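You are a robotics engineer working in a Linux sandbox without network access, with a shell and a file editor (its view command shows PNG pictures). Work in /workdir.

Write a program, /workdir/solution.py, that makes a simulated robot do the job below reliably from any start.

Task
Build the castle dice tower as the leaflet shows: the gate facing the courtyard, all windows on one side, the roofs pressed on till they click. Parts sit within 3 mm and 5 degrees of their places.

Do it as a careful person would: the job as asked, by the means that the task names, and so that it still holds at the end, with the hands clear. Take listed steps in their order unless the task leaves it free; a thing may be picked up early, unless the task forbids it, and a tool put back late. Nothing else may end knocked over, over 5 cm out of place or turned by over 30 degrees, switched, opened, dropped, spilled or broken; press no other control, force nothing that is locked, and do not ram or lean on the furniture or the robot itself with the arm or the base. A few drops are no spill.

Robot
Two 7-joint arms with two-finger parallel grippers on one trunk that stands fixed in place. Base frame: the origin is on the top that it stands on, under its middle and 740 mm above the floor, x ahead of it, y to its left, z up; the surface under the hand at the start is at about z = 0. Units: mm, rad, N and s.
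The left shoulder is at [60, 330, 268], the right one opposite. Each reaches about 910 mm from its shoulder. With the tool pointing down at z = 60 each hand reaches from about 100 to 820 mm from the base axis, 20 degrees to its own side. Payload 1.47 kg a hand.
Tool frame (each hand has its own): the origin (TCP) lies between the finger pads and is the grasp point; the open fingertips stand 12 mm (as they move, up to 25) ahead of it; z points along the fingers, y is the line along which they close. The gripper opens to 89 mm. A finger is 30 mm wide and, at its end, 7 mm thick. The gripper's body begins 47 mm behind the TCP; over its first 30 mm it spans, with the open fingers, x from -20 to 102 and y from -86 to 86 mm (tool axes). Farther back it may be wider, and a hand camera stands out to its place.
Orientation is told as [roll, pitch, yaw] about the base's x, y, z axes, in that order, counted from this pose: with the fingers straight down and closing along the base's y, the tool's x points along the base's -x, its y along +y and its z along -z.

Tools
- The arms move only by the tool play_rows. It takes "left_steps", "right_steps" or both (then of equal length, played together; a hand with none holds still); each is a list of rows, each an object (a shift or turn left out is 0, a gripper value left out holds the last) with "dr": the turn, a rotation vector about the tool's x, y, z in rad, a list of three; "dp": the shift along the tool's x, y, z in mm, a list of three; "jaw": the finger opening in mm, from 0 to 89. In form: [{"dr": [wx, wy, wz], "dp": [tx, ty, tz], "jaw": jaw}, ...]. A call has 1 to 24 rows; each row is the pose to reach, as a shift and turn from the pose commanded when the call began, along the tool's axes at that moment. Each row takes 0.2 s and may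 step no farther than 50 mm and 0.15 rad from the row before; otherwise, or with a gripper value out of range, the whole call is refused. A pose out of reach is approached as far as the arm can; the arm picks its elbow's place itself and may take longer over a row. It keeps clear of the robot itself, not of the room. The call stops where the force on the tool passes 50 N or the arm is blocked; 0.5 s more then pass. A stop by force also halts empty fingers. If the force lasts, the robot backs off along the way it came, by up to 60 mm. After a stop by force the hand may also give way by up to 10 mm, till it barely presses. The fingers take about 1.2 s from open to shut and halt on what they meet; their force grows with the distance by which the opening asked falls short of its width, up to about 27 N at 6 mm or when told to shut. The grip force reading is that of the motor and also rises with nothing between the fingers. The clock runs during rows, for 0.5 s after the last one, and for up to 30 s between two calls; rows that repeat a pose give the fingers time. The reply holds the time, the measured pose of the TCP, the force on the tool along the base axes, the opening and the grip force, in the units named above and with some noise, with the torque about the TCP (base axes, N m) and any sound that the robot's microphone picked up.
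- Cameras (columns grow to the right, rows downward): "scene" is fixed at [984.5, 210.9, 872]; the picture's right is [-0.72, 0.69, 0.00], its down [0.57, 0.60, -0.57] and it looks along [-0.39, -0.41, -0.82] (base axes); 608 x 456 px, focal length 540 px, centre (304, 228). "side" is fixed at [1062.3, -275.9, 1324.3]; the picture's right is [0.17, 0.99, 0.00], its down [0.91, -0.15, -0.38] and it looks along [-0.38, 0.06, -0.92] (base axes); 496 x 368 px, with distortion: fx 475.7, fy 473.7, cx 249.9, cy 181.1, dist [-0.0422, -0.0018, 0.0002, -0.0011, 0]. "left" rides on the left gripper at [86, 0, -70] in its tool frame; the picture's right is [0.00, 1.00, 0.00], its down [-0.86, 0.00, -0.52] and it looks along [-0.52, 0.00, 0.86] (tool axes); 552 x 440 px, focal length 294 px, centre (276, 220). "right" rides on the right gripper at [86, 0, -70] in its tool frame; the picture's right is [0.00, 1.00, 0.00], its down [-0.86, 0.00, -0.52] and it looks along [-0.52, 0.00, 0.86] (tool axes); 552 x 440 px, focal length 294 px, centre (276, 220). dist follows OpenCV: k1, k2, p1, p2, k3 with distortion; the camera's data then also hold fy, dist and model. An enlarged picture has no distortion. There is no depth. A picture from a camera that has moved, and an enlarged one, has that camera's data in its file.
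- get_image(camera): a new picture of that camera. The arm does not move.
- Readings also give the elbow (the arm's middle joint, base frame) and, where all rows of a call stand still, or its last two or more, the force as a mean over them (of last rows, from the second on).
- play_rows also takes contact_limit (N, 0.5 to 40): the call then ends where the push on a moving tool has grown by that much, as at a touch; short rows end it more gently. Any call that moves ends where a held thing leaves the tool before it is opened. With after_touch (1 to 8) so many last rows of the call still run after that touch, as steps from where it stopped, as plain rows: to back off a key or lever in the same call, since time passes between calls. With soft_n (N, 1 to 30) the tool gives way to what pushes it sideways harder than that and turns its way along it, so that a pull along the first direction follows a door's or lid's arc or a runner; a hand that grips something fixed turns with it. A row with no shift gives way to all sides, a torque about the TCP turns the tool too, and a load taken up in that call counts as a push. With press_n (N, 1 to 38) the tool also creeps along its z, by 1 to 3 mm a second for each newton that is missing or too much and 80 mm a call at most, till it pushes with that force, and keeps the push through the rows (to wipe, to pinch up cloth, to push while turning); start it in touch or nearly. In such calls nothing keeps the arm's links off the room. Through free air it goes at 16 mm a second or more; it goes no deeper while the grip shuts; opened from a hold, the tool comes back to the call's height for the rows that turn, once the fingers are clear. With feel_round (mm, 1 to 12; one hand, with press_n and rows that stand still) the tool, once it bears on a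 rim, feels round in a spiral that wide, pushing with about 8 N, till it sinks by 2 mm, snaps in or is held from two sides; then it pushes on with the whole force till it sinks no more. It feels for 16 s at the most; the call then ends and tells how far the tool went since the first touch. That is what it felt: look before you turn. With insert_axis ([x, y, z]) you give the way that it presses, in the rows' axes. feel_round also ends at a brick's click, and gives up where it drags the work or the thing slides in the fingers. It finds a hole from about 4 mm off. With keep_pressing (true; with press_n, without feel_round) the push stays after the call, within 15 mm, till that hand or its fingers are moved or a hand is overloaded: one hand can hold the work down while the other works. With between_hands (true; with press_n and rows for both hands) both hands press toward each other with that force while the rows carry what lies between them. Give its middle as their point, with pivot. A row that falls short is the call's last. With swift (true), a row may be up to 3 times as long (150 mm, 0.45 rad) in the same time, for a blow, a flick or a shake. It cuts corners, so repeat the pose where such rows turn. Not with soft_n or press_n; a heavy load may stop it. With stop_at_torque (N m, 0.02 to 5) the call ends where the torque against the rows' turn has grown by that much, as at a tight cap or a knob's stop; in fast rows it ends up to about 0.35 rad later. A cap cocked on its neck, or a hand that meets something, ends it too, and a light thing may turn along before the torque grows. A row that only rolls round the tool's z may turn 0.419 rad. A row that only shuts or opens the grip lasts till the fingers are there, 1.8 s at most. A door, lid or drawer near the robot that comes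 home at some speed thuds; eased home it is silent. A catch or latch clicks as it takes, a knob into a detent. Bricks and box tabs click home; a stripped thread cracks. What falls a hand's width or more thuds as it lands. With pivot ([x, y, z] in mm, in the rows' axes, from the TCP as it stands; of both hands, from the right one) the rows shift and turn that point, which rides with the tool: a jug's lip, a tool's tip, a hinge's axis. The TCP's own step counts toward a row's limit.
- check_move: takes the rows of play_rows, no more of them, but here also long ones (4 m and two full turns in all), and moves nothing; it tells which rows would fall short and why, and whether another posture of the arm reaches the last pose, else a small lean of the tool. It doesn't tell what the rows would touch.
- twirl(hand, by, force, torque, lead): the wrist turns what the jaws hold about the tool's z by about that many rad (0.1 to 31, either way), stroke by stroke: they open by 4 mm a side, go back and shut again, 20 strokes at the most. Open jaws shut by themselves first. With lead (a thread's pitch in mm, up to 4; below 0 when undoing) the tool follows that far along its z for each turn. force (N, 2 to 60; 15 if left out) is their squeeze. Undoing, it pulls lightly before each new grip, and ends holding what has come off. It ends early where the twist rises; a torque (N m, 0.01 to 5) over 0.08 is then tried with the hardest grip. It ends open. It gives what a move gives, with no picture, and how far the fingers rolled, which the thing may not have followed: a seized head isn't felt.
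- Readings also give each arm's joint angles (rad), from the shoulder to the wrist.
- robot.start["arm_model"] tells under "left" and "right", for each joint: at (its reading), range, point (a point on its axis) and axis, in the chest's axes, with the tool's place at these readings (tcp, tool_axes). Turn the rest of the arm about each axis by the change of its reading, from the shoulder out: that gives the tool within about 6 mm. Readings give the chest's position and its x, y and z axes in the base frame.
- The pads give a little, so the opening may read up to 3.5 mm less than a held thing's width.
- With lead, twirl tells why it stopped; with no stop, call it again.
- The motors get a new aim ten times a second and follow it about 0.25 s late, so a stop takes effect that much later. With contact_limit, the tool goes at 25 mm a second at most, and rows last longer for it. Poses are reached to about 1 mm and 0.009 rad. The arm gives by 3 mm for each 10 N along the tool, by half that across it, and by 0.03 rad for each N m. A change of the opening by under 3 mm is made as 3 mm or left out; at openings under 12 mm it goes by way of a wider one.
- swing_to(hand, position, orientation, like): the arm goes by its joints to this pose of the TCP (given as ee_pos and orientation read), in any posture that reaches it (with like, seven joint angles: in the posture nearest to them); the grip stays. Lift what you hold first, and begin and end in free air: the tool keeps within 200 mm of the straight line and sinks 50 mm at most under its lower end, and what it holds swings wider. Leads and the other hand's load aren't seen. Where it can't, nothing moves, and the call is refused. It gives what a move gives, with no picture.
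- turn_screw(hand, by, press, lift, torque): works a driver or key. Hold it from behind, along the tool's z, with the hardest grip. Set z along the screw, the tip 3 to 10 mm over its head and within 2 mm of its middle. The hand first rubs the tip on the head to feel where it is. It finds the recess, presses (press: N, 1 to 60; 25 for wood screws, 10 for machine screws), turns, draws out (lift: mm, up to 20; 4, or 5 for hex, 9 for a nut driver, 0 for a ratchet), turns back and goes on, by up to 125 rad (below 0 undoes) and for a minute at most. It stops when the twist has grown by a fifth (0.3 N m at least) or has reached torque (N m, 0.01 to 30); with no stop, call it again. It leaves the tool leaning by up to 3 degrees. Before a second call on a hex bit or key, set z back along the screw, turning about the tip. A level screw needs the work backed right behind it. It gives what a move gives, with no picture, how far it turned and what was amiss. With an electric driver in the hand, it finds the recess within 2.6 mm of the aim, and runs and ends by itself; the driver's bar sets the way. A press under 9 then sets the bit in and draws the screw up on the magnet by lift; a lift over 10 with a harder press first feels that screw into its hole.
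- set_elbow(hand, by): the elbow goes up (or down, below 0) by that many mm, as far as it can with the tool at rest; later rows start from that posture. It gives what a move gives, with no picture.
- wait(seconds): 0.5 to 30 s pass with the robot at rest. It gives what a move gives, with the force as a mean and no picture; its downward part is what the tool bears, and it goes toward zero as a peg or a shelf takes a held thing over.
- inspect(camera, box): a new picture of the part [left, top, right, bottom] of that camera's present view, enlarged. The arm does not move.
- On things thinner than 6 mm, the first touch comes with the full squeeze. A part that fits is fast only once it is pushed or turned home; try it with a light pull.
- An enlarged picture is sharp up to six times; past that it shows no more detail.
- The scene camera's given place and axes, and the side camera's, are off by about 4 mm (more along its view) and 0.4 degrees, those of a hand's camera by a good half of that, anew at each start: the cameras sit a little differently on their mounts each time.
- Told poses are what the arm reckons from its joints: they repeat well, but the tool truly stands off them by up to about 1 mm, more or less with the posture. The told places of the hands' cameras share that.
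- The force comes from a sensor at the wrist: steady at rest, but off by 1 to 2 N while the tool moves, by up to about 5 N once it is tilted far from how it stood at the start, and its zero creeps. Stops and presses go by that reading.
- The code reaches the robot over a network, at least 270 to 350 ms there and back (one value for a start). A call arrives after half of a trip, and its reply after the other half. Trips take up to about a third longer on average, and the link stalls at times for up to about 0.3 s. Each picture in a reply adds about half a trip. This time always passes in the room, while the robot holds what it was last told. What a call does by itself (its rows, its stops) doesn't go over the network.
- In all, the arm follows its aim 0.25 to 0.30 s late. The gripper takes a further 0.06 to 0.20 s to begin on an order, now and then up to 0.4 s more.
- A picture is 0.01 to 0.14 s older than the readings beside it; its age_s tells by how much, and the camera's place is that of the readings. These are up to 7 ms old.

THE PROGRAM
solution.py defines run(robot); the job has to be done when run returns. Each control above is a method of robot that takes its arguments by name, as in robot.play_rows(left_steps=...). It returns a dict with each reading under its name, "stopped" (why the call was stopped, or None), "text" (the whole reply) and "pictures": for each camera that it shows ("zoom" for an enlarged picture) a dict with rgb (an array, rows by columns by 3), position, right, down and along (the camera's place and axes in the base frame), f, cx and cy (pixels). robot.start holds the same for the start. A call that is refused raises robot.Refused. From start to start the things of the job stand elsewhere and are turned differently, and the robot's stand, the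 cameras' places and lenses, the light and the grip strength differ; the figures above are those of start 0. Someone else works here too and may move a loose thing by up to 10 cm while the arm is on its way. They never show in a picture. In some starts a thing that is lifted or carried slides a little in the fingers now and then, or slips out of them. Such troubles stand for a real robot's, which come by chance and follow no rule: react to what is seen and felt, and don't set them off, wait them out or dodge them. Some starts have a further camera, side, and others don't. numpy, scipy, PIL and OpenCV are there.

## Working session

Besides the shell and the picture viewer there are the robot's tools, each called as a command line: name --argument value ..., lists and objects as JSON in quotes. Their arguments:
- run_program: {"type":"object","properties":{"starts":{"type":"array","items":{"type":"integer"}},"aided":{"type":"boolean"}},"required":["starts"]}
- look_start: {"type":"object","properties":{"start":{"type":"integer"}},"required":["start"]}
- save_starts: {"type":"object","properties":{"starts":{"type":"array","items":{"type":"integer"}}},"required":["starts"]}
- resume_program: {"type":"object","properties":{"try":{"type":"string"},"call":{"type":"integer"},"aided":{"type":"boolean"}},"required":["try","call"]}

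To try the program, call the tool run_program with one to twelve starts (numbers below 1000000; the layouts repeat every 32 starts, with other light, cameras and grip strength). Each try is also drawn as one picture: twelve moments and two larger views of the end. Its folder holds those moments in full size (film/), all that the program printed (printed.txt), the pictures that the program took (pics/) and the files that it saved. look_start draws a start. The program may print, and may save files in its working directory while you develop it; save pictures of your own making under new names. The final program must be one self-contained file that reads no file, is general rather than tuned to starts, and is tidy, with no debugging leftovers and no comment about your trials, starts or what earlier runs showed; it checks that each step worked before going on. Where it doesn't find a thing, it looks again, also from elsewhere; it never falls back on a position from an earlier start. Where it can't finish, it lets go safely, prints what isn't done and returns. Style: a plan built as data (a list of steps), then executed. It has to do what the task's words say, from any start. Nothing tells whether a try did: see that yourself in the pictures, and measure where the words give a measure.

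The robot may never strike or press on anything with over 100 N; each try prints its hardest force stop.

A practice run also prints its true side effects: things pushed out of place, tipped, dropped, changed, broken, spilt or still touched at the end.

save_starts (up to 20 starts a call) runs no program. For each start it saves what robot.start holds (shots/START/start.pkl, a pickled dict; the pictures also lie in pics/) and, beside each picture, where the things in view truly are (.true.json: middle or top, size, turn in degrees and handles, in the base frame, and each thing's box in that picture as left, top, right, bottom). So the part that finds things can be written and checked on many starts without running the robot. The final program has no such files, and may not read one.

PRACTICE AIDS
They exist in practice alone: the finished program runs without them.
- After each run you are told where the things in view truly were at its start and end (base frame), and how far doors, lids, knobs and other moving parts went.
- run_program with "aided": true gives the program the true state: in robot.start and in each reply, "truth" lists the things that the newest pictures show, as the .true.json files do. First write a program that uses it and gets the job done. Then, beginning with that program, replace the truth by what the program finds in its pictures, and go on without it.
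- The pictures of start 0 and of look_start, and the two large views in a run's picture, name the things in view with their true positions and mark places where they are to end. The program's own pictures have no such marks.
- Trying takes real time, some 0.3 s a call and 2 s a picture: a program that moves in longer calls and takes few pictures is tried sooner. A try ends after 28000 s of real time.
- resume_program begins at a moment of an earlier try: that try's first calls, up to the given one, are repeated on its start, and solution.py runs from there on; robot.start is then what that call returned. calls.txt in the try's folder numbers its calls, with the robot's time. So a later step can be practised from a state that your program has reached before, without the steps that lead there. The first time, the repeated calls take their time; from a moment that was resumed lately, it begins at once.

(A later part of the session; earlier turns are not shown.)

run_program --starts '[0,3,5,9,14,17,21,25,26,31]'

```text
start 0: the program crashed; ended at 579 s after 72 calls; force stops 0; side effects: none; picture: runs/043_start0/film.png
truly, at the start (base frame, mm): castle courtyard middle [556.0, -203.0, 7.0], turned 81.0 degrees; grey gatehouse middle [491.0, -430.0, 34.0], turned 92.0 degrees; beige storey middle [614.0, -546.0, 28.0], turned 92.0 degrees; purple storey middle [611.0, -426.0, 28.0], turned 92.0 degrees; battlement crown middle [494.0, -550.0, 24.0], turned 92.0 degrees; long rampart middle [650.0, 50.0, 21.0], turned 90.0 degrees; long rampart middle [595.0, 50.0, 21.0], turned 90.0 degrees; short rampart middle [650.0, 170.0, 21.0], turned 180.0 degrees; corner pillar middle [465.0, 0.0, 26.0], turned 90.0 degrees; red pennant middle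 [465.0, 125.0, 30.0], turned 90.0 degrees; corner pillar middle [465.0, 55.0, 26.0], turned 90.0 degrees; yellow pennant middle [465.0, 190.0, 30.0], turned 90.0 degrees; blue turret roof middle [533.0, 5.0, 17.0], turned 90.0 degrees; blue turret roof middle [511.0, 48.0, 11.0], turned -99.0 degrees; blue turret roof middle [542.0, 94.0, 11.0], turned -59.0 degrees; blue turret roof middle [533.0, 170.0, 17.0], turned 90.0 degrees
truly, at the end (base frame, mm): castle courtyard middle [556.0, -203.0, 7.0], turned 81.0 degrees; grey gatehouse middle [491.0, -430.0, 34.0], turned 92.0 degrees; beige storey middle [614.0, -546.0, 28.0], turned 92.0 degrees; purple storey middle [611.0, -426.0, 28.0], turned 92.0 degrees; battlement crown middle [494.0, -550.0, 24.0], turned 92.0 degrees; long rampart middle [650.0, 50.0, 21.0], turned 90.0 degrees; long rampart middle [595.0, 50.0, 21.0], turned 90.0 degrees; short rampart middle [650.0, 170.0, 21.0], turned 180.0 degrees; corner pillar middle [538.0, -54.0, 10.0], turned 93.0 degrees; red pennant middle [465.0, 125.0, 30.0], turned 90.0 degrees; corner pillar middle [465.0, 55.0, 26.0], turned 90.0 degrees; yellow pennant middle [465.0, 190.0, 30.0], turned 90.0 degrees; blue turret roof middle [533.0, 5.0, 17.0], turned 90.0 degrees; blue turret roof middle [511.0, 48.0, 11.0], turned -99.0 degrees; blue turret roof middle [542.0, 94.0, 11.0], turned -59.0 degrees; blue turret roof middle [533.0, 170.0, 17.0], turned 90.0 degrees
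fetch: the pillar slipped out of the fingers
fetch: no grip suited the pillar where it lay
fetch: no grip suited the pillar where it lay
fetch: no grip suited the pillar where it lay
fetch: no grip suited the pillar where it lay
fetch: no grip suited the pillar where it lay
fetch: no grip suited the pillar where it lay
fetch: no grip suited the pillar where it lay
fetch: no grip suited the pillar where it lay
fetch: no grip suited the pillar where it lay
fetch: no grip suited the pillar where it lay
fetch: no grip suited the pillar where it lay
CPU CAP
peak MB 317 cpu 1059
Traceback (most recent call last):
  File "solution.py", line 2566, in run
    _run(proxy)
    ~~~~^^^^^^^
  File "solution.py", line 2384, in run
    builder.work_off(PLAN)
    ~~~~~~~~~~~~~~~~^^^^^^
  File "solution.py", line 1901, in work_off
    any(self.attempt(self.let_go, arm) for _ in range(3))
    ~~~^^^^^^^^^^^^^^^^^^^^^^^^^^^^^^^^^^^^^^^^^^^^^^^^^^
  File "solution.py", line 1901, in <genexpr>
    any(self.attempt(self.let_go, arm) for _ in range(3))
        ~~~~~~~~~~~~^^^^^^^^^^^^^^^^^^
  File "solution.py", line 2604, in _capped
    raise SystemError
SystemError

start 3: the program ran to its end; ended at 678 s after 292 calls; force stops 0; side effects: none; picture: runs/043_start3/film.png
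truly, at the start (base frame, mm): castle courtyard middle [520.0, -181.0, 7.0], turned -140.0 degrees; grey gatehouse middle [488.0, -425.0, 34.0], turned 88.0 degrees; beige storey middle [605.0, -549.0, 28.0], turned 88.0 degrees; purple storey middle [608.0, -429.0, 28.0], turned 88.0 degrees; battlement crown middle [485.0, -545.0, 24.0], turned 88.0 degrees; long rampart middle [644.0, 48.0, 21.0], turned 88.0 degrees; long rampart middle [589.0, 50.0, 21.0], turned 88.0 degrees; short rampart middle [647.0, 168.0, 21.0], turned 178.0 degrees; corner pillar middle [458.0, 3.0, 26.0], turned 88.0 degrees; red pennant middle [461.0, 129.0, 30.0], turned 88.0 degrees; corner pillar middle [459.0, 58.0, 26.0], turned 88.0 degrees; yellow pennant middle [463.0, 194.0, 30.0], turned 88.0 degrees; blue turret roof middle [526.0, 6.0, 17.0], turned 88.0 degrees; blue turret roof middle [527.0, 61.0, 17.0], turned 88.0 degrees; blue turret roof middle [514.0, 103.0, 11.0], turned 93.0 degrees; blue turret roof middle [531.0, 171.0, 17.0], turned 88.0 degrees
truly, at the end (base frame, mm): castle courtyard middle [523.0, -181.0, 7.0], turned -140.0 degrees; grey gatehouse middle [572.0, -139.0, 38.0], turned -139.0 degrees; beige storey middle [605.0, -549.0, 28.0], turned 88.0 degrees; purple storey middle [611.0, -430.0, 28.0], turned 88.0 degrees; battlement crown middle [485.0, -545.0, 24.0], turned 88.0 degrees; long rampart middle [486.0, -165.0, 25.0], turned 41.0 degrees; long rampart middle [532.0, -220.0, 25.0], turned -140.0 degrees; short rampart middle [462.0, -233.0, 25.0], turned -140.0 degrees; corner pillar middle [485.0, -261.0, 30.0], turned -50.0 degrees; red pennant middle [461.0, 129.0, 29.0], turned 87.0 degrees; corner pillar middle [438.0, -206.0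, 30.0], turned 40.0 degrees; yellow pennant middle [463.0, 194.0, 29.0], turned 87.0 degrees; blue turret roof middle [525.0, 6.0, 17.0], turned 88.0 degrees; blue turret roof middle [527.0, 61.0, 17.0], turned 88.0 degrees; blue turret roof middle [512.0, 103.0, 11.0], turned 118.0 degrees; blue turret roof middle [530.0, 171.0, 17.0], turned 88.0 degrees
fetch: the pillar slipped out of the fingers
fetch: the short rampart slipped out of the fingers
fetch: the fingers did not get hold of the short rampart
fetch: no grip suited the short rampart where it lay
fetch: the long rampart slipped out of the fingers
The castle is built.
peak MB 326 cpu 164

start 5: the program ran to its end; ended at 545 s after 236 calls; force stops 0; side effects: none; picture: runs/043_start5/film.png
truly, at the start (base frame, mm): castle courtyard middle [538.0, -162.0, 7.0], turned -150.0 degrees; grey gatehouse middle [493.0, -444.0, 34.0], turned 93.0 degrees; beige storey middle [619.0, -557.0, 28.0], turned 93.0 degrees; purple storey middle [613.0, -437.0, 28.0], turned 93.0 degrees; battlement crown middle [499.0, -563.0, 24.0], turned 93.0 degrees; long rampart middle [650.0, 50.0, 21.0], turned 90.0 degrees; long rampart middle [595.0, 50.0, 21.0], turned 90.0 degrees; short rampart middle [650.0, 170.0, 21.0], turned 180.0 degrees; corner pillar middle [465.0, 0.0, 26.0], turned 90.0 degrees; red pennant middle [465.0, 125.0, 30.0], turned 90.0 degrees; corner pillar middle [465.0, 55.0, 26.0], turned 90.0 degrees; yellow pennant middle [465.0, 190.0, 30.0], turned 90.0 degrees; blue turret roof middle [533.0, 5.0, 17.0], turned 90.0 degrees; blue turret roof middle [541.0, 87.0, 11.0], turned -95.0 degrees; blue turret roof middle [579.0, 146.0, 11.0], turned 48.0 degrees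; blue turret roof middle [533.0, 170.0, 17.0], turned 90.0 degrees
truly, at the end (base frame, mm): castle courtyard middle [538.0, -162.0, 7.0], turned -149.0 degrees; grey gatehouse middle [593.0, -129.0, 38.0], turned -149.0 degrees; beige storey middle [619.0, -557.0, 28.0], turned 93.0 degrees; purple storey middle [613.0, -437.0, 28.0], turned 93.0 degrees; battlement crown middle [499.0, -563.0, 24.0], turned 93.0 degrees; long rampart middle [540.0, -203.0, 25.0], turned -149.0 degrees; long rampart middle [503.0, -141.0, 25.0], turned 31.0 degrees; short rampart middle [469.0, -203.0, 25.0], turned 31.0 degrees; corner pillar middle [487.0, -234.0, 30.0], turned -59.0 degrees; red pennant middle [463.0, 126.0, 29.0], turned 90.0 degrees; corner pillar middle [450.0, -172.0, 30.0], turned -59.0 degrees; yellow pennant middle [463.0, 191.0, 29.0], turned 90.0 degrees; blue turret roof middle [531.0, 5.0, 17.0], turned 90.0 degrees; blue turret roof middle [538.0, 87.0, 11.0], turned -119.0 degrees; blue turret roof middle [576.0, 148.0, 11.0], turned 72.0 degrees; blue turret roof middle [531.0, 170.0, 17.0], turned 90.0 degrees
fetch: the pillar slipped out of the fingers
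fetch: the short rampart slipped out of the fingers
fetch: the short rampart slipped out of the fingers
fetch: the long rampart slipped out of the fingers
The castle is built.
peak MB 326 cpu 136

start 9: the program ran to its end; ended at 640 s after 279 calls; force stops 0; side effects: none; picture: runs/043_start9/film.png
truly, at the start (base frame, mm): castle courtyard middle [516.0, -173.0, 7.0], turned -164.0 degrees; grey gatehouse middle [490.0, -448.0, 34.0], turned 93.0 degrees; beige storey middle [617.0, -561.0, 28.0], turned 93.0 degrees; purple storey middle [610.0, -441.0, 28.0], turned 93.0 degrees; battlement crown middle [498.0, -568.0, 24.0], turned 93.0 degrees; long rampart middle [649.0, 61.0, 21.0], turned 93.0 degrees; long rampart middle [594.0, 58.0, 21.0], turned 93.0 degrees; short rampart middle [642.0, 180.0, 21.0], turned -177.0 degrees; corner pillar middle [467.0, 1.0, 26.0], turned 93.0 degrees; red pennant middle [460.0, 126.0, 30.0], turned 93.0 degrees; corner pillar middle [464.0, 56.0, 26.0], turned 93.0 degrees; yellow pennant middle [457.0, 191.0, 30.0], turned 93.0 degrees; blue turret roof middle [534.0, 10.0, 17.0], turned 93.0 degrees; blue turret roof middle [531.0, 64.0, 17.0], turned 93.0 degrees; blue turret roof middle [541.0, 135.0, 11.0], turned 144.0 degrees; blue turret roof middle [526.0, 174.0, 17.0], turned 93.0 degrees
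truly, at the end (base frame, mm): castle courtyard middle [516.0, -173.0, 7.0], turned -164.0 degrees; grey gatehouse middle [577.0, -156.0, 38.0], turned -164.0 degrees; beige storey middle [617.0, -561.0, 28.0], turned 93.0 degrees; purple storey middle [610.0, -441.0, 28.0], turned 93.0 degrees; battlement crown middle [498.0, -568.0, 24.0], turned 93.0 degrees; long rampart middle [487.0, -144.0, 25.0], turned -165.0 degrees; long rampart middle [507.0, -213.0, 25.0], turned -165.0 degrees; short rampart middle [438.0, -195.0, 25.0], turned -164.0 degrees; corner pillar middle [447.0, -230.0, 30.0], turned -74.0 degrees; red pennant middle [459.0, 127.0, 30.0], turned 93.0 degrees; corner pillar middle [428.0, -161.0, 30.0], turned -164.0 degrees; yellow pennant middle [456.0, 192.0, 30.0], turned 93.0 degrees; blue turret roof middle [533.0, 10.0, 17.0], turned 93.0 degrees; blue turret roof middle [531.0, 65.0, 17.0], turned 93.0 degrees; blue turret roof middle [541.0, 137.0, 11.0], turned 120.0 degrees; blue turret roof middle [525.0, 175.0, 17.0], turned 93.0 degrees
fetch: the pillar slipped out of the fingers
fetch: the short rampart slipped out of the fingers
fetch: the long rampart slipped out of the fingers
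fetch: no grip suited the long rampart where it lay
The castle is built.
peak MB 322 cpu 127

start 14: the program crashed; ended at 1523 s after 387 calls; force stops 0; side effects: none; picture: runs/043_start14/film.png
truly, at the start (base frame, mm): castle courtyard middle [444.0, -89.0, 7.0], turned 51.0 degrees; grey gatehouse middle [565.0, -225.0, 34.0], turned 135.0 degrees; beige storey middle [735.0, -224.0, 28.0], turned 135.0 degrees; purple storey middle [650.0, -139.0, 28.0], turned 135.0 degrees; battlement crown middle [651.0, -309.0, 24.0], turned 135.0 degrees; long rampart middle [354.0, 212.0, 21.0], turned 135.0 degrees; long rampart middle [315.0, 173.0, 21.0], turned 135.0 degrees; short rampart middle [269.0, 297.0, 21.0], turned -135.0 degrees; corner pillar middle [258.0, 46.0, 26.0], turned 135.0 degrees; red pennant middle [169.0, 135.0, 30.0], turned 135.0 degrees; corner pillar middle [219.0, 85.0, 26.0], turned 135.0 degrees; yellow pennant middle [123.0, 181.0, 30.0], turned 135.0 degrees; blue turret roof middle [303.0, 98.0, 17.0], turned 135.0 degrees; blue turret roof middle [285.0, 156.0, 11.0], turned -45.0 degrees; blue turret roof middle [221.0, 145.0, 11.0], turned -153.0 degrees; blue turret roof middle [186.0, 214.0, 17.0], turned 135.0 degrees
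truly, at the end (base frame, mm): castle courtyard middle [444.0, -90.0, 7.0], turned 51.0 degrees; grey gatehouse middle [565.0, -225.0, 34.0], turned 135.0 degrees; beige storey middle [735.0, -224.0, 28.0], turned 135.0 degrees; purple storey middle [650.0, -139.0, 28.0], turned 135.0 degrees; battlement crown middle [651.0, -309.0, 24.0], turned 135.0 degrees; long rampart middle [483.0, -59.0, 33.0], turned -115.0 degrees; long rampart middle [314.0, 173.0, 21.0], turned 135.0 degrees; short rampart middle [496.0, -26.0, 25.0], turned 51.0 degrees; corner pillar middle [468.0, -4.0, 30.0], turned 51.0 degrees; red pennant middle [169.0, 134.0, 30.0], turned 135.0 degrees; corner pillar middle [523.0, -50.0, 30.0], turned -129.0 degrees; yellow pennant middle [123.0, 180.0, 30.0], turned 135.0 degrees; blue turret roof middle [302.0, 97.0, 17.0], turned 135.0 degrees; blue turret roof middle [284.0, 154.0, 11.0], turned -69.0 degrees; blue turret roof middle [221.0, 143.0, 11.0], turned -129.0 degrees; blue turret roof middle [185.0, 214.0, 17.0], turned 135.0 degrees
fetch: the short rampart slipped out of the fingers
fetch: the long rampart slipped out of the fingers
check: a short rampart has left its seat
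seek: the short rampart cannot be found
fetch: no grip suited the short rampart where it lay
fetch: no grip suited the short rampart where it lay
fetch: no grip suited the short rampart where it lay
fetch: no grip suited the short rampart where it lay
fetch: no grip suited the short rampart where it lay
fetch: no grip suited the short rampart where it lay
seek: the short rampart cannot be found
CPU CAP
peak MB 380 cpu 1085
Traceback (most recent call last):
  File "solution.py", line 2566, in run
    _run(proxy)
    ~~~~^^^^^^^
  File "solution.py", line 2384, in run
    builder.work_off(PLAN)
    ~~~~~~~~~~~~~~~~^^^^^^
  File "solution.py", line 1897, in work_off
    if not self.attempt(getattr(self, step.action), step):
           ~~~~~~~~~~~~^^^^^^^^^^^^^^^^^^^^^^^^^^^^^^^^^^
  File "solution.py", line 2604, in _capped
    raise SystemError
SystemError

start 17: the program crashed; ended at 1909 s after 414 calls; force stops 0; side effects: none; picture: runs/043_start17/film.png
truly, at the start (base frame, mm): castle courtyard middle [569.0, -191.0, 7.0], turned -22.0 degrees; grey gatehouse middle [499.0, -437.0, 34.0], turned 85.0 degrees; beige storey middle [608.0, -567.0, 28.0], turned 85.0 degrees; purple storey middle [619.0, -448.0, 28.0], turned 85.0 degrees; battlement crown middle [488.0, -557.0, 24.0], turned 85.0 degrees; long rampart middle [650.0, 50.0, 21.0], turned 90.0 degrees; long rampart middle [595.0, 50.0, 21.0], turned 90.0 degrees; short rampart middle [650.0, 170.0, 21.0], turned 180.0 degrees; corner pillar middle [465.0, 0.0, 26.0], turned 90.0 degrees; red pennant middle [465.0, 125.0, 30.0], turned 90.0 degrees; corner pillar middle [465.0, 55.0, 26.0], turned 90.0 degrees; yellow pennant middle [465.0, 190.0, 30.0], turned 90.0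 degrees; blue turret roof middle [533.0, 5.0, 17.0], turned 90.0 degrees; blue turret roof middle [533.0, 60.0, 17.0], turned 90.0 degrees; blue turret roof middle [579.0, 134.0, 11.0], turned -39.0 degrees; blue turret roof middle [533.0, 170.0, 17.0], turned 90.0 degrees
truly, at the end (base frame, mm): castle courtyard middle [569.0, -191.0, 7.0], turned -22.0 degrees; grey gatehouse middle [499.0, -437.0, 34.0], turned 85.0 degrees; beige storey middle [608.0, -567.0, 28.0], turned 85.0 degrees; purple storey middle [619.0, -448.0, 28.0], turned 85.0 degrees; battlement crown middle [488.0, -557.0, 24.0], turned 85.0 degrees; long rampart middle [650.0, 50.0, 21.0], turned 90.0 degrees; long rampart middle [595.0, 50.0, 21.0], turned 90.0 degrees; short rampart middle [635.0, -72.0, 17.0], turned 159.0 degrees; corner pillar middle [658.0, -188.0, 30.0], turned -112.0 degrees; red pennant middle [465.0, 125.0, 30.0], turned 90.0 degrees; corner pillar middle [631.0, -255.0, 30.0], turned 68.0 degrees; yellow pennant middle [465.0, 191.0, 30.0], turned 90.0 degrees; blue turret roof middle [533.0, 5.0, 17.0], turned 90.0 degrees; blue turret roof middle [533.0, 60.0, 17.0], turned 90.0 degrees; blue turret roof middle [580.0, 136.0, 11.0], turned -14.0 degrees; blue turret roof middle [533.0, 170.0, 17.0], turned 90.0 degrees
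fetch: the pillar slipped out of the fingers
fetch: the short rampart slipped out of the fingers
fetch: the short rampart is not where it was
seek: the short rampart cannot be found
fetch: the short rampart cannot be found
seek: the short rampart cannot be found
CPU CAP
peak MB 351 cpu 1368
Traceback (most recent call last):
  File "solution.py", line 2566, in run
    _run(proxy)
    ~~~~^^^^^^^
  File "solution.py", line 2384, in run
    builder.work_off(PLAN)
    ~~~~~~~~~~~~~~~~^^^^^^
  File "solution.py", line 1897, in work_off
    if not self.attempt(getattr(self, step.action), step):
           ~~~~~~~~~~~~^^^^^^^^^^^^^^^^^^^^^^^^^^^^^^^^^^
  File "solution.py", line 2604, in _capped
    raise SystemError
SystemError

start 21: the program crashed; ended at 1632 s after 413 calls; force stops 0; side effects: none; picture: runs/043_start21/film.png
truly, at the start (base frame, mm): castle courtyard middle [556.0, -209.0, 7.0], turned 34.0 degrees; grey gatehouse middle [484.0, -413.0, 34.0], turned 90.0 degrees; beige storey middle [604.0, -533.0, 28.0], turned 90.0 degrees; purple storey middle [604.0, -413.0, 28.0], turned 90.0 degrees; battlement crown middle [484.0, -533.0, 24.0], turned 90.0 degrees; long rampart middle [657.0, 49.0, 21.0], turned 87.0 degrees; long rampart middle [603.0, 52.0, 21.0], turned 87.0 degrees; short rampart middle [663.0, 169.0, 21.0], turned 177.0 degrees; corner pillar middle [470.0, 8.0, 26.0], turned 87.0 degrees; red pennant middle [476.0, 133.0, 30.0], turned 87.0 degrees; corner pillar middle [473.0, 63.0, 26.0], turned 87.0 degrees; yellow pennant middle [479.0, 198.0, 30.0], turned 87.0 degrees; blue turret roof middle [539.0, 10.0, 17.0], turned 87.0 degrees; blue turret roof middle [581.0, 56.0, 11.0], turned -10.0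 degrees; blue turret roof middle [570.0, 125.0, 11.0], turned -149.0 degrees; blue turret roof middle [546.0, 175.0, 17.0], turned 87.0 degrees
truly, at the end (base frame, mm): castle courtyard middle [556.0, -208.0, 7.0], turned 34.0 degrees; grey gatehouse middle [500.0, -325.0, 38.0], turned 75.0 degrees; beige storey middle [604.0, -533.0, 28.0], turned 90.0 degrees; purple storey middle [604.0, -413.0, 28.0], turned 90.0 degrees; battlement crown middle [484.0, -533.0, 24.0], turned 90.0 degrees; long rampart middle [592.0, -228.0, 25.0], turned -146.0 degrees; long rampart middle [552.0, -168.0, 25.0], turned 34.0 degrees; short rampart middle [623.0, -163.0, 25.0], turned -146.0 degrees; corner pillar middle [603.0, -133.0, 30.0], turned 124.0 degrees; red pennant middle [470.0, 134.0, 29.0], turned 87.0 degrees; corner pillar middle [643.0, -193.0, 30.0], turned 124.0 degrees; yellow pennant middle [474.0, 199.0, 29.0], turned 87.0 degrees; blue turret roof middle [532.0, 10.0, 17.0], turned 87.0 degrees; blue turret roof middle [574.0, 54.0, 11.0], turned -35.0 degrees; blue turret roof middle [563.0, 126.0, 11.0], turned -173.0 degrees; blue turret roof middle [541.0, 175.0, 17.0], turned 87.0 degrees
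fetch: the short rampart slipped out of the fingers
fetch: no grip suited the short rampart where it lay
fetch: the long rampart slipped out of the fingers
fetch: the gatehouse slipped out of the fingers
fetch: the gatehouse is not where it was
fetch: the gatehouse is not where it was
seek: the gatehouse cannot be found
CPU CAP
peak MB 363 cpu 1075
Traceback (most recent call last):
  File "solution.py", line 2566, in run
    _run(proxy)
    ~~~~^^^^^^^
  File "solution.py", line 2384, in run
    builder.work_off(PLAN)
    ~~~~~~~~~~~~~~~~^^^^^^
  File "solution.py", line 1897, in work_off
    if not self.attempt(getattr(self, step.action), step):
           ~~~~~~~~~~~~^^^^^^^^^^^^^^^^^^^^^^^^^^^^^^^^^^
  File "solution.py", line 2604, in _capped
    raise SystemError
SystemError

start 25: the program ran to its end; ended at 702 s after 294 calls; force stops 0; side effects: none; picture: runs/043_start25/film.png
truly, at the start (base frame, mm): castle courtyard middle [472.0, 5.0, 7.0], turned 5.0 degrees; grey gatehouse middle [586.0, -239.0, 34.0], turned 133.0 degrees; beige storey middle [755.0, -244.0, 28.0], turned 133.0 degrees; purple storey middle [672.0, -157.0, 28.0], turned 134.0 degrees; battlement crown middle [668.0, -327.0, 24.0], turned 134.0 degrees; long rampart middle [357.0, 215.0, 21.0], turned 133.0 degrees; long rampart middle [316.0, 178.0, 21.0], turned 133.0 degrees; short rampart middle [276.0, 304.0, 21.0], turned -137.0 degrees; corner pillar middle [254.0, 53.0, 26.0], turned 133.0 degrees; red pennant middle [169.0, 146.0, 30.0], turned 132.0 degrees; corner pillar middle [217.0, 94.0, 26.0], turned 133.0 degrees; yellow pennant middle [125.0, 194.0, 30.0], turned 132.0 degrees; blue turret roof middle [301.0, 103.0, 17.0], turned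 133.0 degrees; blue turret roof middle [225.0, 170.0, 11.0], turned 2.0 degrees; blue turret roof middle [265.0, 225.0, 11.0], turned -36.0 degrees; blue turret roof middle [189.0, 224.0, 17.0], turned 132.0 degrees
truly, at the end (base frame, mm): castle courtyard middle [472.0, 5.0, 7.0], turned 5.0 degrees; grey gatehouse middle [409.0, 0.0, 38.0], turned 5.0 degrees; beige storey middle [755.0, -244.0, 28.0], turned 133.0 degrees; purple storey middle [672.0, -157.0, 28.0], turned 134.0 degrees; battlement crown middle [668.0, -327.0, 24.0], turned 134.0 degrees; long rampart middle [488.0, 42.0, 25.0], turned 5.0 degrees; long rampart middle [494.0, -29.0, 25.0], turned -175.0 degrees; short rampart middle [553.0, 12.0, 25.0], turned 5.0 degrees; corner pillar middle [556.0, -24.0, 30.0], turned -176.0 degrees; red pennant middle [169.0, 146.0, 29.0], turned 132.0 degrees; corner pillar middle [550.0, 48.0, 30.0], turned -175.0 degrees; yellow pennant middle [125.0, 194.0, 29.0], turned 133.0 degrees; blue turret roof middle [301.0, 103.0, 17.0], turned 133.0 degrees; blue turret roof middle [225.0, 170.0, 11.0], turned 2.0 degrees; blue turret roof middle [264.0, 225.0, 11.0], turned -36.0 degrees; blue turret roof middle [189.0, 224.0, 17.0], turned 133.0 degrees
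fetch: the pillar slipped out of the fingers
fetch: the pillar slipped out of the fingers
fetch: the short rampart slipped out of the fingers
fetch: the long rampart slipped out of the fingers
fetch: no grip suited the long rampart where it lay
The castle is built.
peak MB 377 cpu 233

start 26: the program ran to its end; ended at 539 s after 240 calls; force stops 0; side effects: none; picture: runs/043_start26/film.png
truly, at the start (base frame, mm): castle courtyard middle [535.0, -202.0, 7.0], turned -92.0 degrees; grey gatehouse middle [485.0, -412.0, 34.0], turned 94.0 degrees; beige storey middle [613.0, -524.0, 28.0], turned 94.0 degrees; purple storey middle [605.0, -404.0, 28.0], turned 94.0 degrees; battlement crown middle [493.0, -532.0, 24.0], turned 94.0 degrees; long rampart middle [643.0, 61.0, 21.0], turned 90.0 degrees; long rampart middle [588.0, 60.0, 21.0], turned 90.0 degrees; short rampart middle [642.0, 181.0, 21.0], turned -180.0 degrees; corner pillar middle [458.0, 9.0, 26.0], turned 90.0 degrees; red pennant middle [457.0, 135.0, 30.0], turned 90.0 degrees; corner pillar middle [458.0, 64.0, 26.0], turned 90.0 degrees; yellow pennant middle [457.0, 200.0, 30.0], turned 90.0 degrees; blue turret roof middle [526.0, 15.0, 17.0], turned 90.0 degrees; blue turret roof middle [526.0, 70.0, 17.0], turned 90.0 degrees; blue turret roof middle [497.0, 105.0, 11.0], turned -93.0 degrees; blue turret roof middle [525.0, 180.0, 17.0], turned 90.0 degrees
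truly, at the end (base frame, mm): castle courtyard middle [535.0, -202.0, 7.0], turned -92.0 degrees; grey gatehouse middle [537.0, -139.0, 38.0], turned -93.0 degrees; beige storey middle [613.0, -524.0, 28.0], turned 94.0 degrees; purple storey middle [605.0, -404.0, 28.0], turned 94.0 degrees; battlement crown middle [493.0, -532.0, 24.0], turned 94.0 degrees; long rampart middle [498.0, -219.0, 25.0], turned 88.0 degrees; long rampart middle [570.0, -223.0, 25.0], turned -92.0 degrees; short rampart middle [532.0, -283.0, 25.0], turned -92.0 degrees; corner pillar middle [496.0, -282.0, 30.0], turned 177.0 degrees; red pennant middle [456.0, 135.0, 30.0], turned 90.0 degrees; corner pillar middle [568.0, -284.0, 30.0], turned 88.0 degrees; yellow pennant middle [456.0, 200.0, 29.0], turned 91.0 degrees; blue turret roof middle [525.0, 15.0, 17.0], turned 90.0 degrees; blue turret roof middle [525.0, 70.0, 17.0], turned 90.0 degrees; blue turret roof middle [494.0, 105.0, 11.0], turned -117.0 degrees; blue turret roof middle [524.0, 180.0, 17.0], turned 90.0 degrees
fetch: the short rampart slipped out of the fingers
fetch: the long rampart slipped out of the fingers
fetch: the gatehouse slipped out of the fingers
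The castle is built.
peak MB 321 cpu 107

start 31: the program crashed; ended at 1552 s after 413 calls; force stops 0; side effects: none; picture: runs/043_start31/film.png
truly, at the start (base frame, mm): castle courtyard middle [568.0, -194.0, 7.0], turned 102.0 degrees; grey gatehouse middle [497.0, -447.0, 34.0], turned 85.0 degrees; beige storey middle [606.0, -578.0, 28.0], turned 85.0 degrees; purple storey middle [617.0, -458.0, 28.0], turned 85.0 degrees; battlement crown middle [486.0, -566.0, 24.0], turned 85.0 degrees; long rampart middle [658.0, 64.0, 21.0], turned 93.0 degrees; long rampart middle [603.0, 61.0, 21.0], turned 93.0 degrees; short rampart middle [651.0, 184.0, 21.0], turned -177.0 degrees; corner pillar middle [476.0, 4.0, 26.0], turned 93.0 degrees; red pennant middle [469.0, 129.0, 30.0], turned 93.0 degrees; corner pillar middle [473.0, 59.0, 26.0], turned 93.0 degrees; yellow pennant middle [465.0, 194.0, 30.0], turned 93.0 degrees; blue turret roof middle [543.0, 12.0, 17.0], turned 93.0 degrees; blue turret roof middle [602.0, 129.0, 11.0], turned -93.0 degrees; blue turret roof middle [540.0, 147.0, 11.0], turned 31.0 degrees; blue turret roof middle [534.0, 177.0, 17.0], turned 93.0 degrees
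truly, at the end (base frame, mm): castle courtyard middle [568.0, -194.0, 7.0], turned 102.0 degrees; grey gatehouse middle [497.0, -447.0, 34.0], turned 85.0 degrees; beige storey middle [606.0, -578.0, 28.0], turned 85.0 degrees; purple storey middle [617.0, -458.0, 28.0], turned 85.0 degrees; battlement crown middle [486.0, -566.0, 24.0], turned 85.0 degrees; long rampart middle [657.0, 64.0, 21.0], turned 93.0 degrees; long rampart middle [540.0, -74.0, 26.0], turned 108.0 degrees; short rampart middle [554.0, -117.0, 29.0], turned -78.0 degrees; corner pillar middle [588.0, -107.0, 31.0], turned 102.0 degrees; red pennant middle [468.0, 130.0, 29.0], turned 93.0 degrees; corner pillar middle [516.0, -123.0, 30.0], turned -169.0 degrees; yellow pennant middle [464.0, 194.0, 29.0], turned 93.0 degrees; blue turret roof middle [542.0, 13.0, 17.0], turned 93.0 degrees; blue turret roof middle [603.0, 129.0, 11.0], turned -69.0 degrees; blue turret roof middle [540.0, 145.0, 11.0], turned 7.0 degrees; blue turret roof middle [533.0, 177.0, 17.0], turned 93.0 degrees
fetch: the short rampart slipped out of the fingers
fetch: the long rampart slipped out of the fingers
check: a pillar has left its seat
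fetch: no grip suited the pillar where it lay
fetch: the pillar shows differently from each side
fetch: the pillar shows differently from each side
fetch: the pillar shows differently from each side
fetch: the pillar shows differently from each side
fetch: the long rampart is not where it was
check: a pillar has left its seat
seek: the pillar cannot be found
fetch: the pillar is not where it was
fetch: the pillar is not where it was
fetch: the pillar is not where it was
fetch: the pillar is not where it was
CPU CAP
peak MB 339 cpu 1001
Traceback (most recent call last):
  File "solution.py", line 2566, in run
    _run(proxy)
    ~~~~^^^^^^^
  File "solution.py", line 2384, in run
    builder.work_off(PLAN)
    ~~~~~~~~~~~~~~~~^^^^^^
  File "solution.py", line 1901, in work_off
    any(self.attempt(self.let_go, arm) for _ in range(3))
    ~~~^^^^^^^^^^^^^^^^^^^^^^^^^^^^^^^^^^^^^^^^^^^^^^^^^^
  File "solution.py", line 1901, in <genexpr>
    any(self.attempt(self.let_go, arm) for _ in range(3))
        ~~~~~~~~~~~~^^^^^^^^^^^^^^^^^^
  File "solution.py", line 2604, in _capped
    raise SystemError
SystemError
```

```bash
cd /workdir && wc -l src/* && cat dev/mk.sh && cat tmp/xc.py && ls runs | tail -15
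```

```text
    95 src/a_head.py
   379 src/b_shapes.py
   441 src/c_vision.py
   252 src/d_arm.py
   313 src/e_planner.py
   374 src/f_table.py
   533 src/g_builder.py
  2387 total
#!/bin/bash
cd /workdir; if [ "$1" = final ]; then cat src/*.py > solution.py; else cat src/*.py dev/hook.py $1 > solution.py; fi
python -c "import solution" && python -m pyflakes solution.py 2>/dev/null | head

# ---- practice: let parts fall at the lift or on the way, to exercise the recovery
_take, _build_in, _attempt = Builder.take, Builder.build_in, Builder.attempt
_rng = np.random.default_rng()
_DROPS = {k: _rng.choice(['lift', 'way', 'way']) for k in ['short rampart', 'long rampart', _rng.choice(['pillar', 'gatehouse'])]}


def _dropping(table, thing, way, **k):
    _take(table, thing, way, **k)
    if _DROPS.get(thing.kind) == 'lift' and not any(a.load for a in table.arms if a is not way.arm):
        del _DROPS[thing.kind]
        way.arm.glide(shifted(way.arm.tool, np.r_[_rng.uniform(-2, 2, 2), _rng.uniform(15, 55)]))
        way.arm.jaw(way.arm.opening + 10)


def _dropping_later(table, arm, step, seat):
    if _DROPS.get(step.kind) == 'way':
        del _DROPS[step.kind]
        goal = shifted(table.courtyard.pose @ seat, HOVER * UP) @ arm.grip.hold
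        share = _rng.uniform(0.15, 1)
        v = to_vector(inv(arm.tool) @ goal)
        print('   DROP at', share)
        table.park(arm)
        table.move(arm, shifted(arm.tool @ from_vector(share * v), 10 * UP))
        arm.jaw(arm.opening + 10)
    _build_in(table, arm, step, seat)


def _capped(table, action, *a):
    if _time.process_time() > 1000:
        PLAN[:] = []
        print('CPU CAP')
        raise SystemError
    return _attempt(table, action, *a)


_dropping_later.__name__ = 'build_in'
Builder.take, Builder.build_in, Builder.attempt = _dropping, _dropping_later, _capped
PLAN[:] = PLAN[:4] + PLAN[-1:]
042_start210
042_start211
042_start212
042_start214
042_start215
043_start0
043_start14
043_start17
043_start21
043_start25
043_start26
043_start3
043_start31
043_start5
043_start9
```

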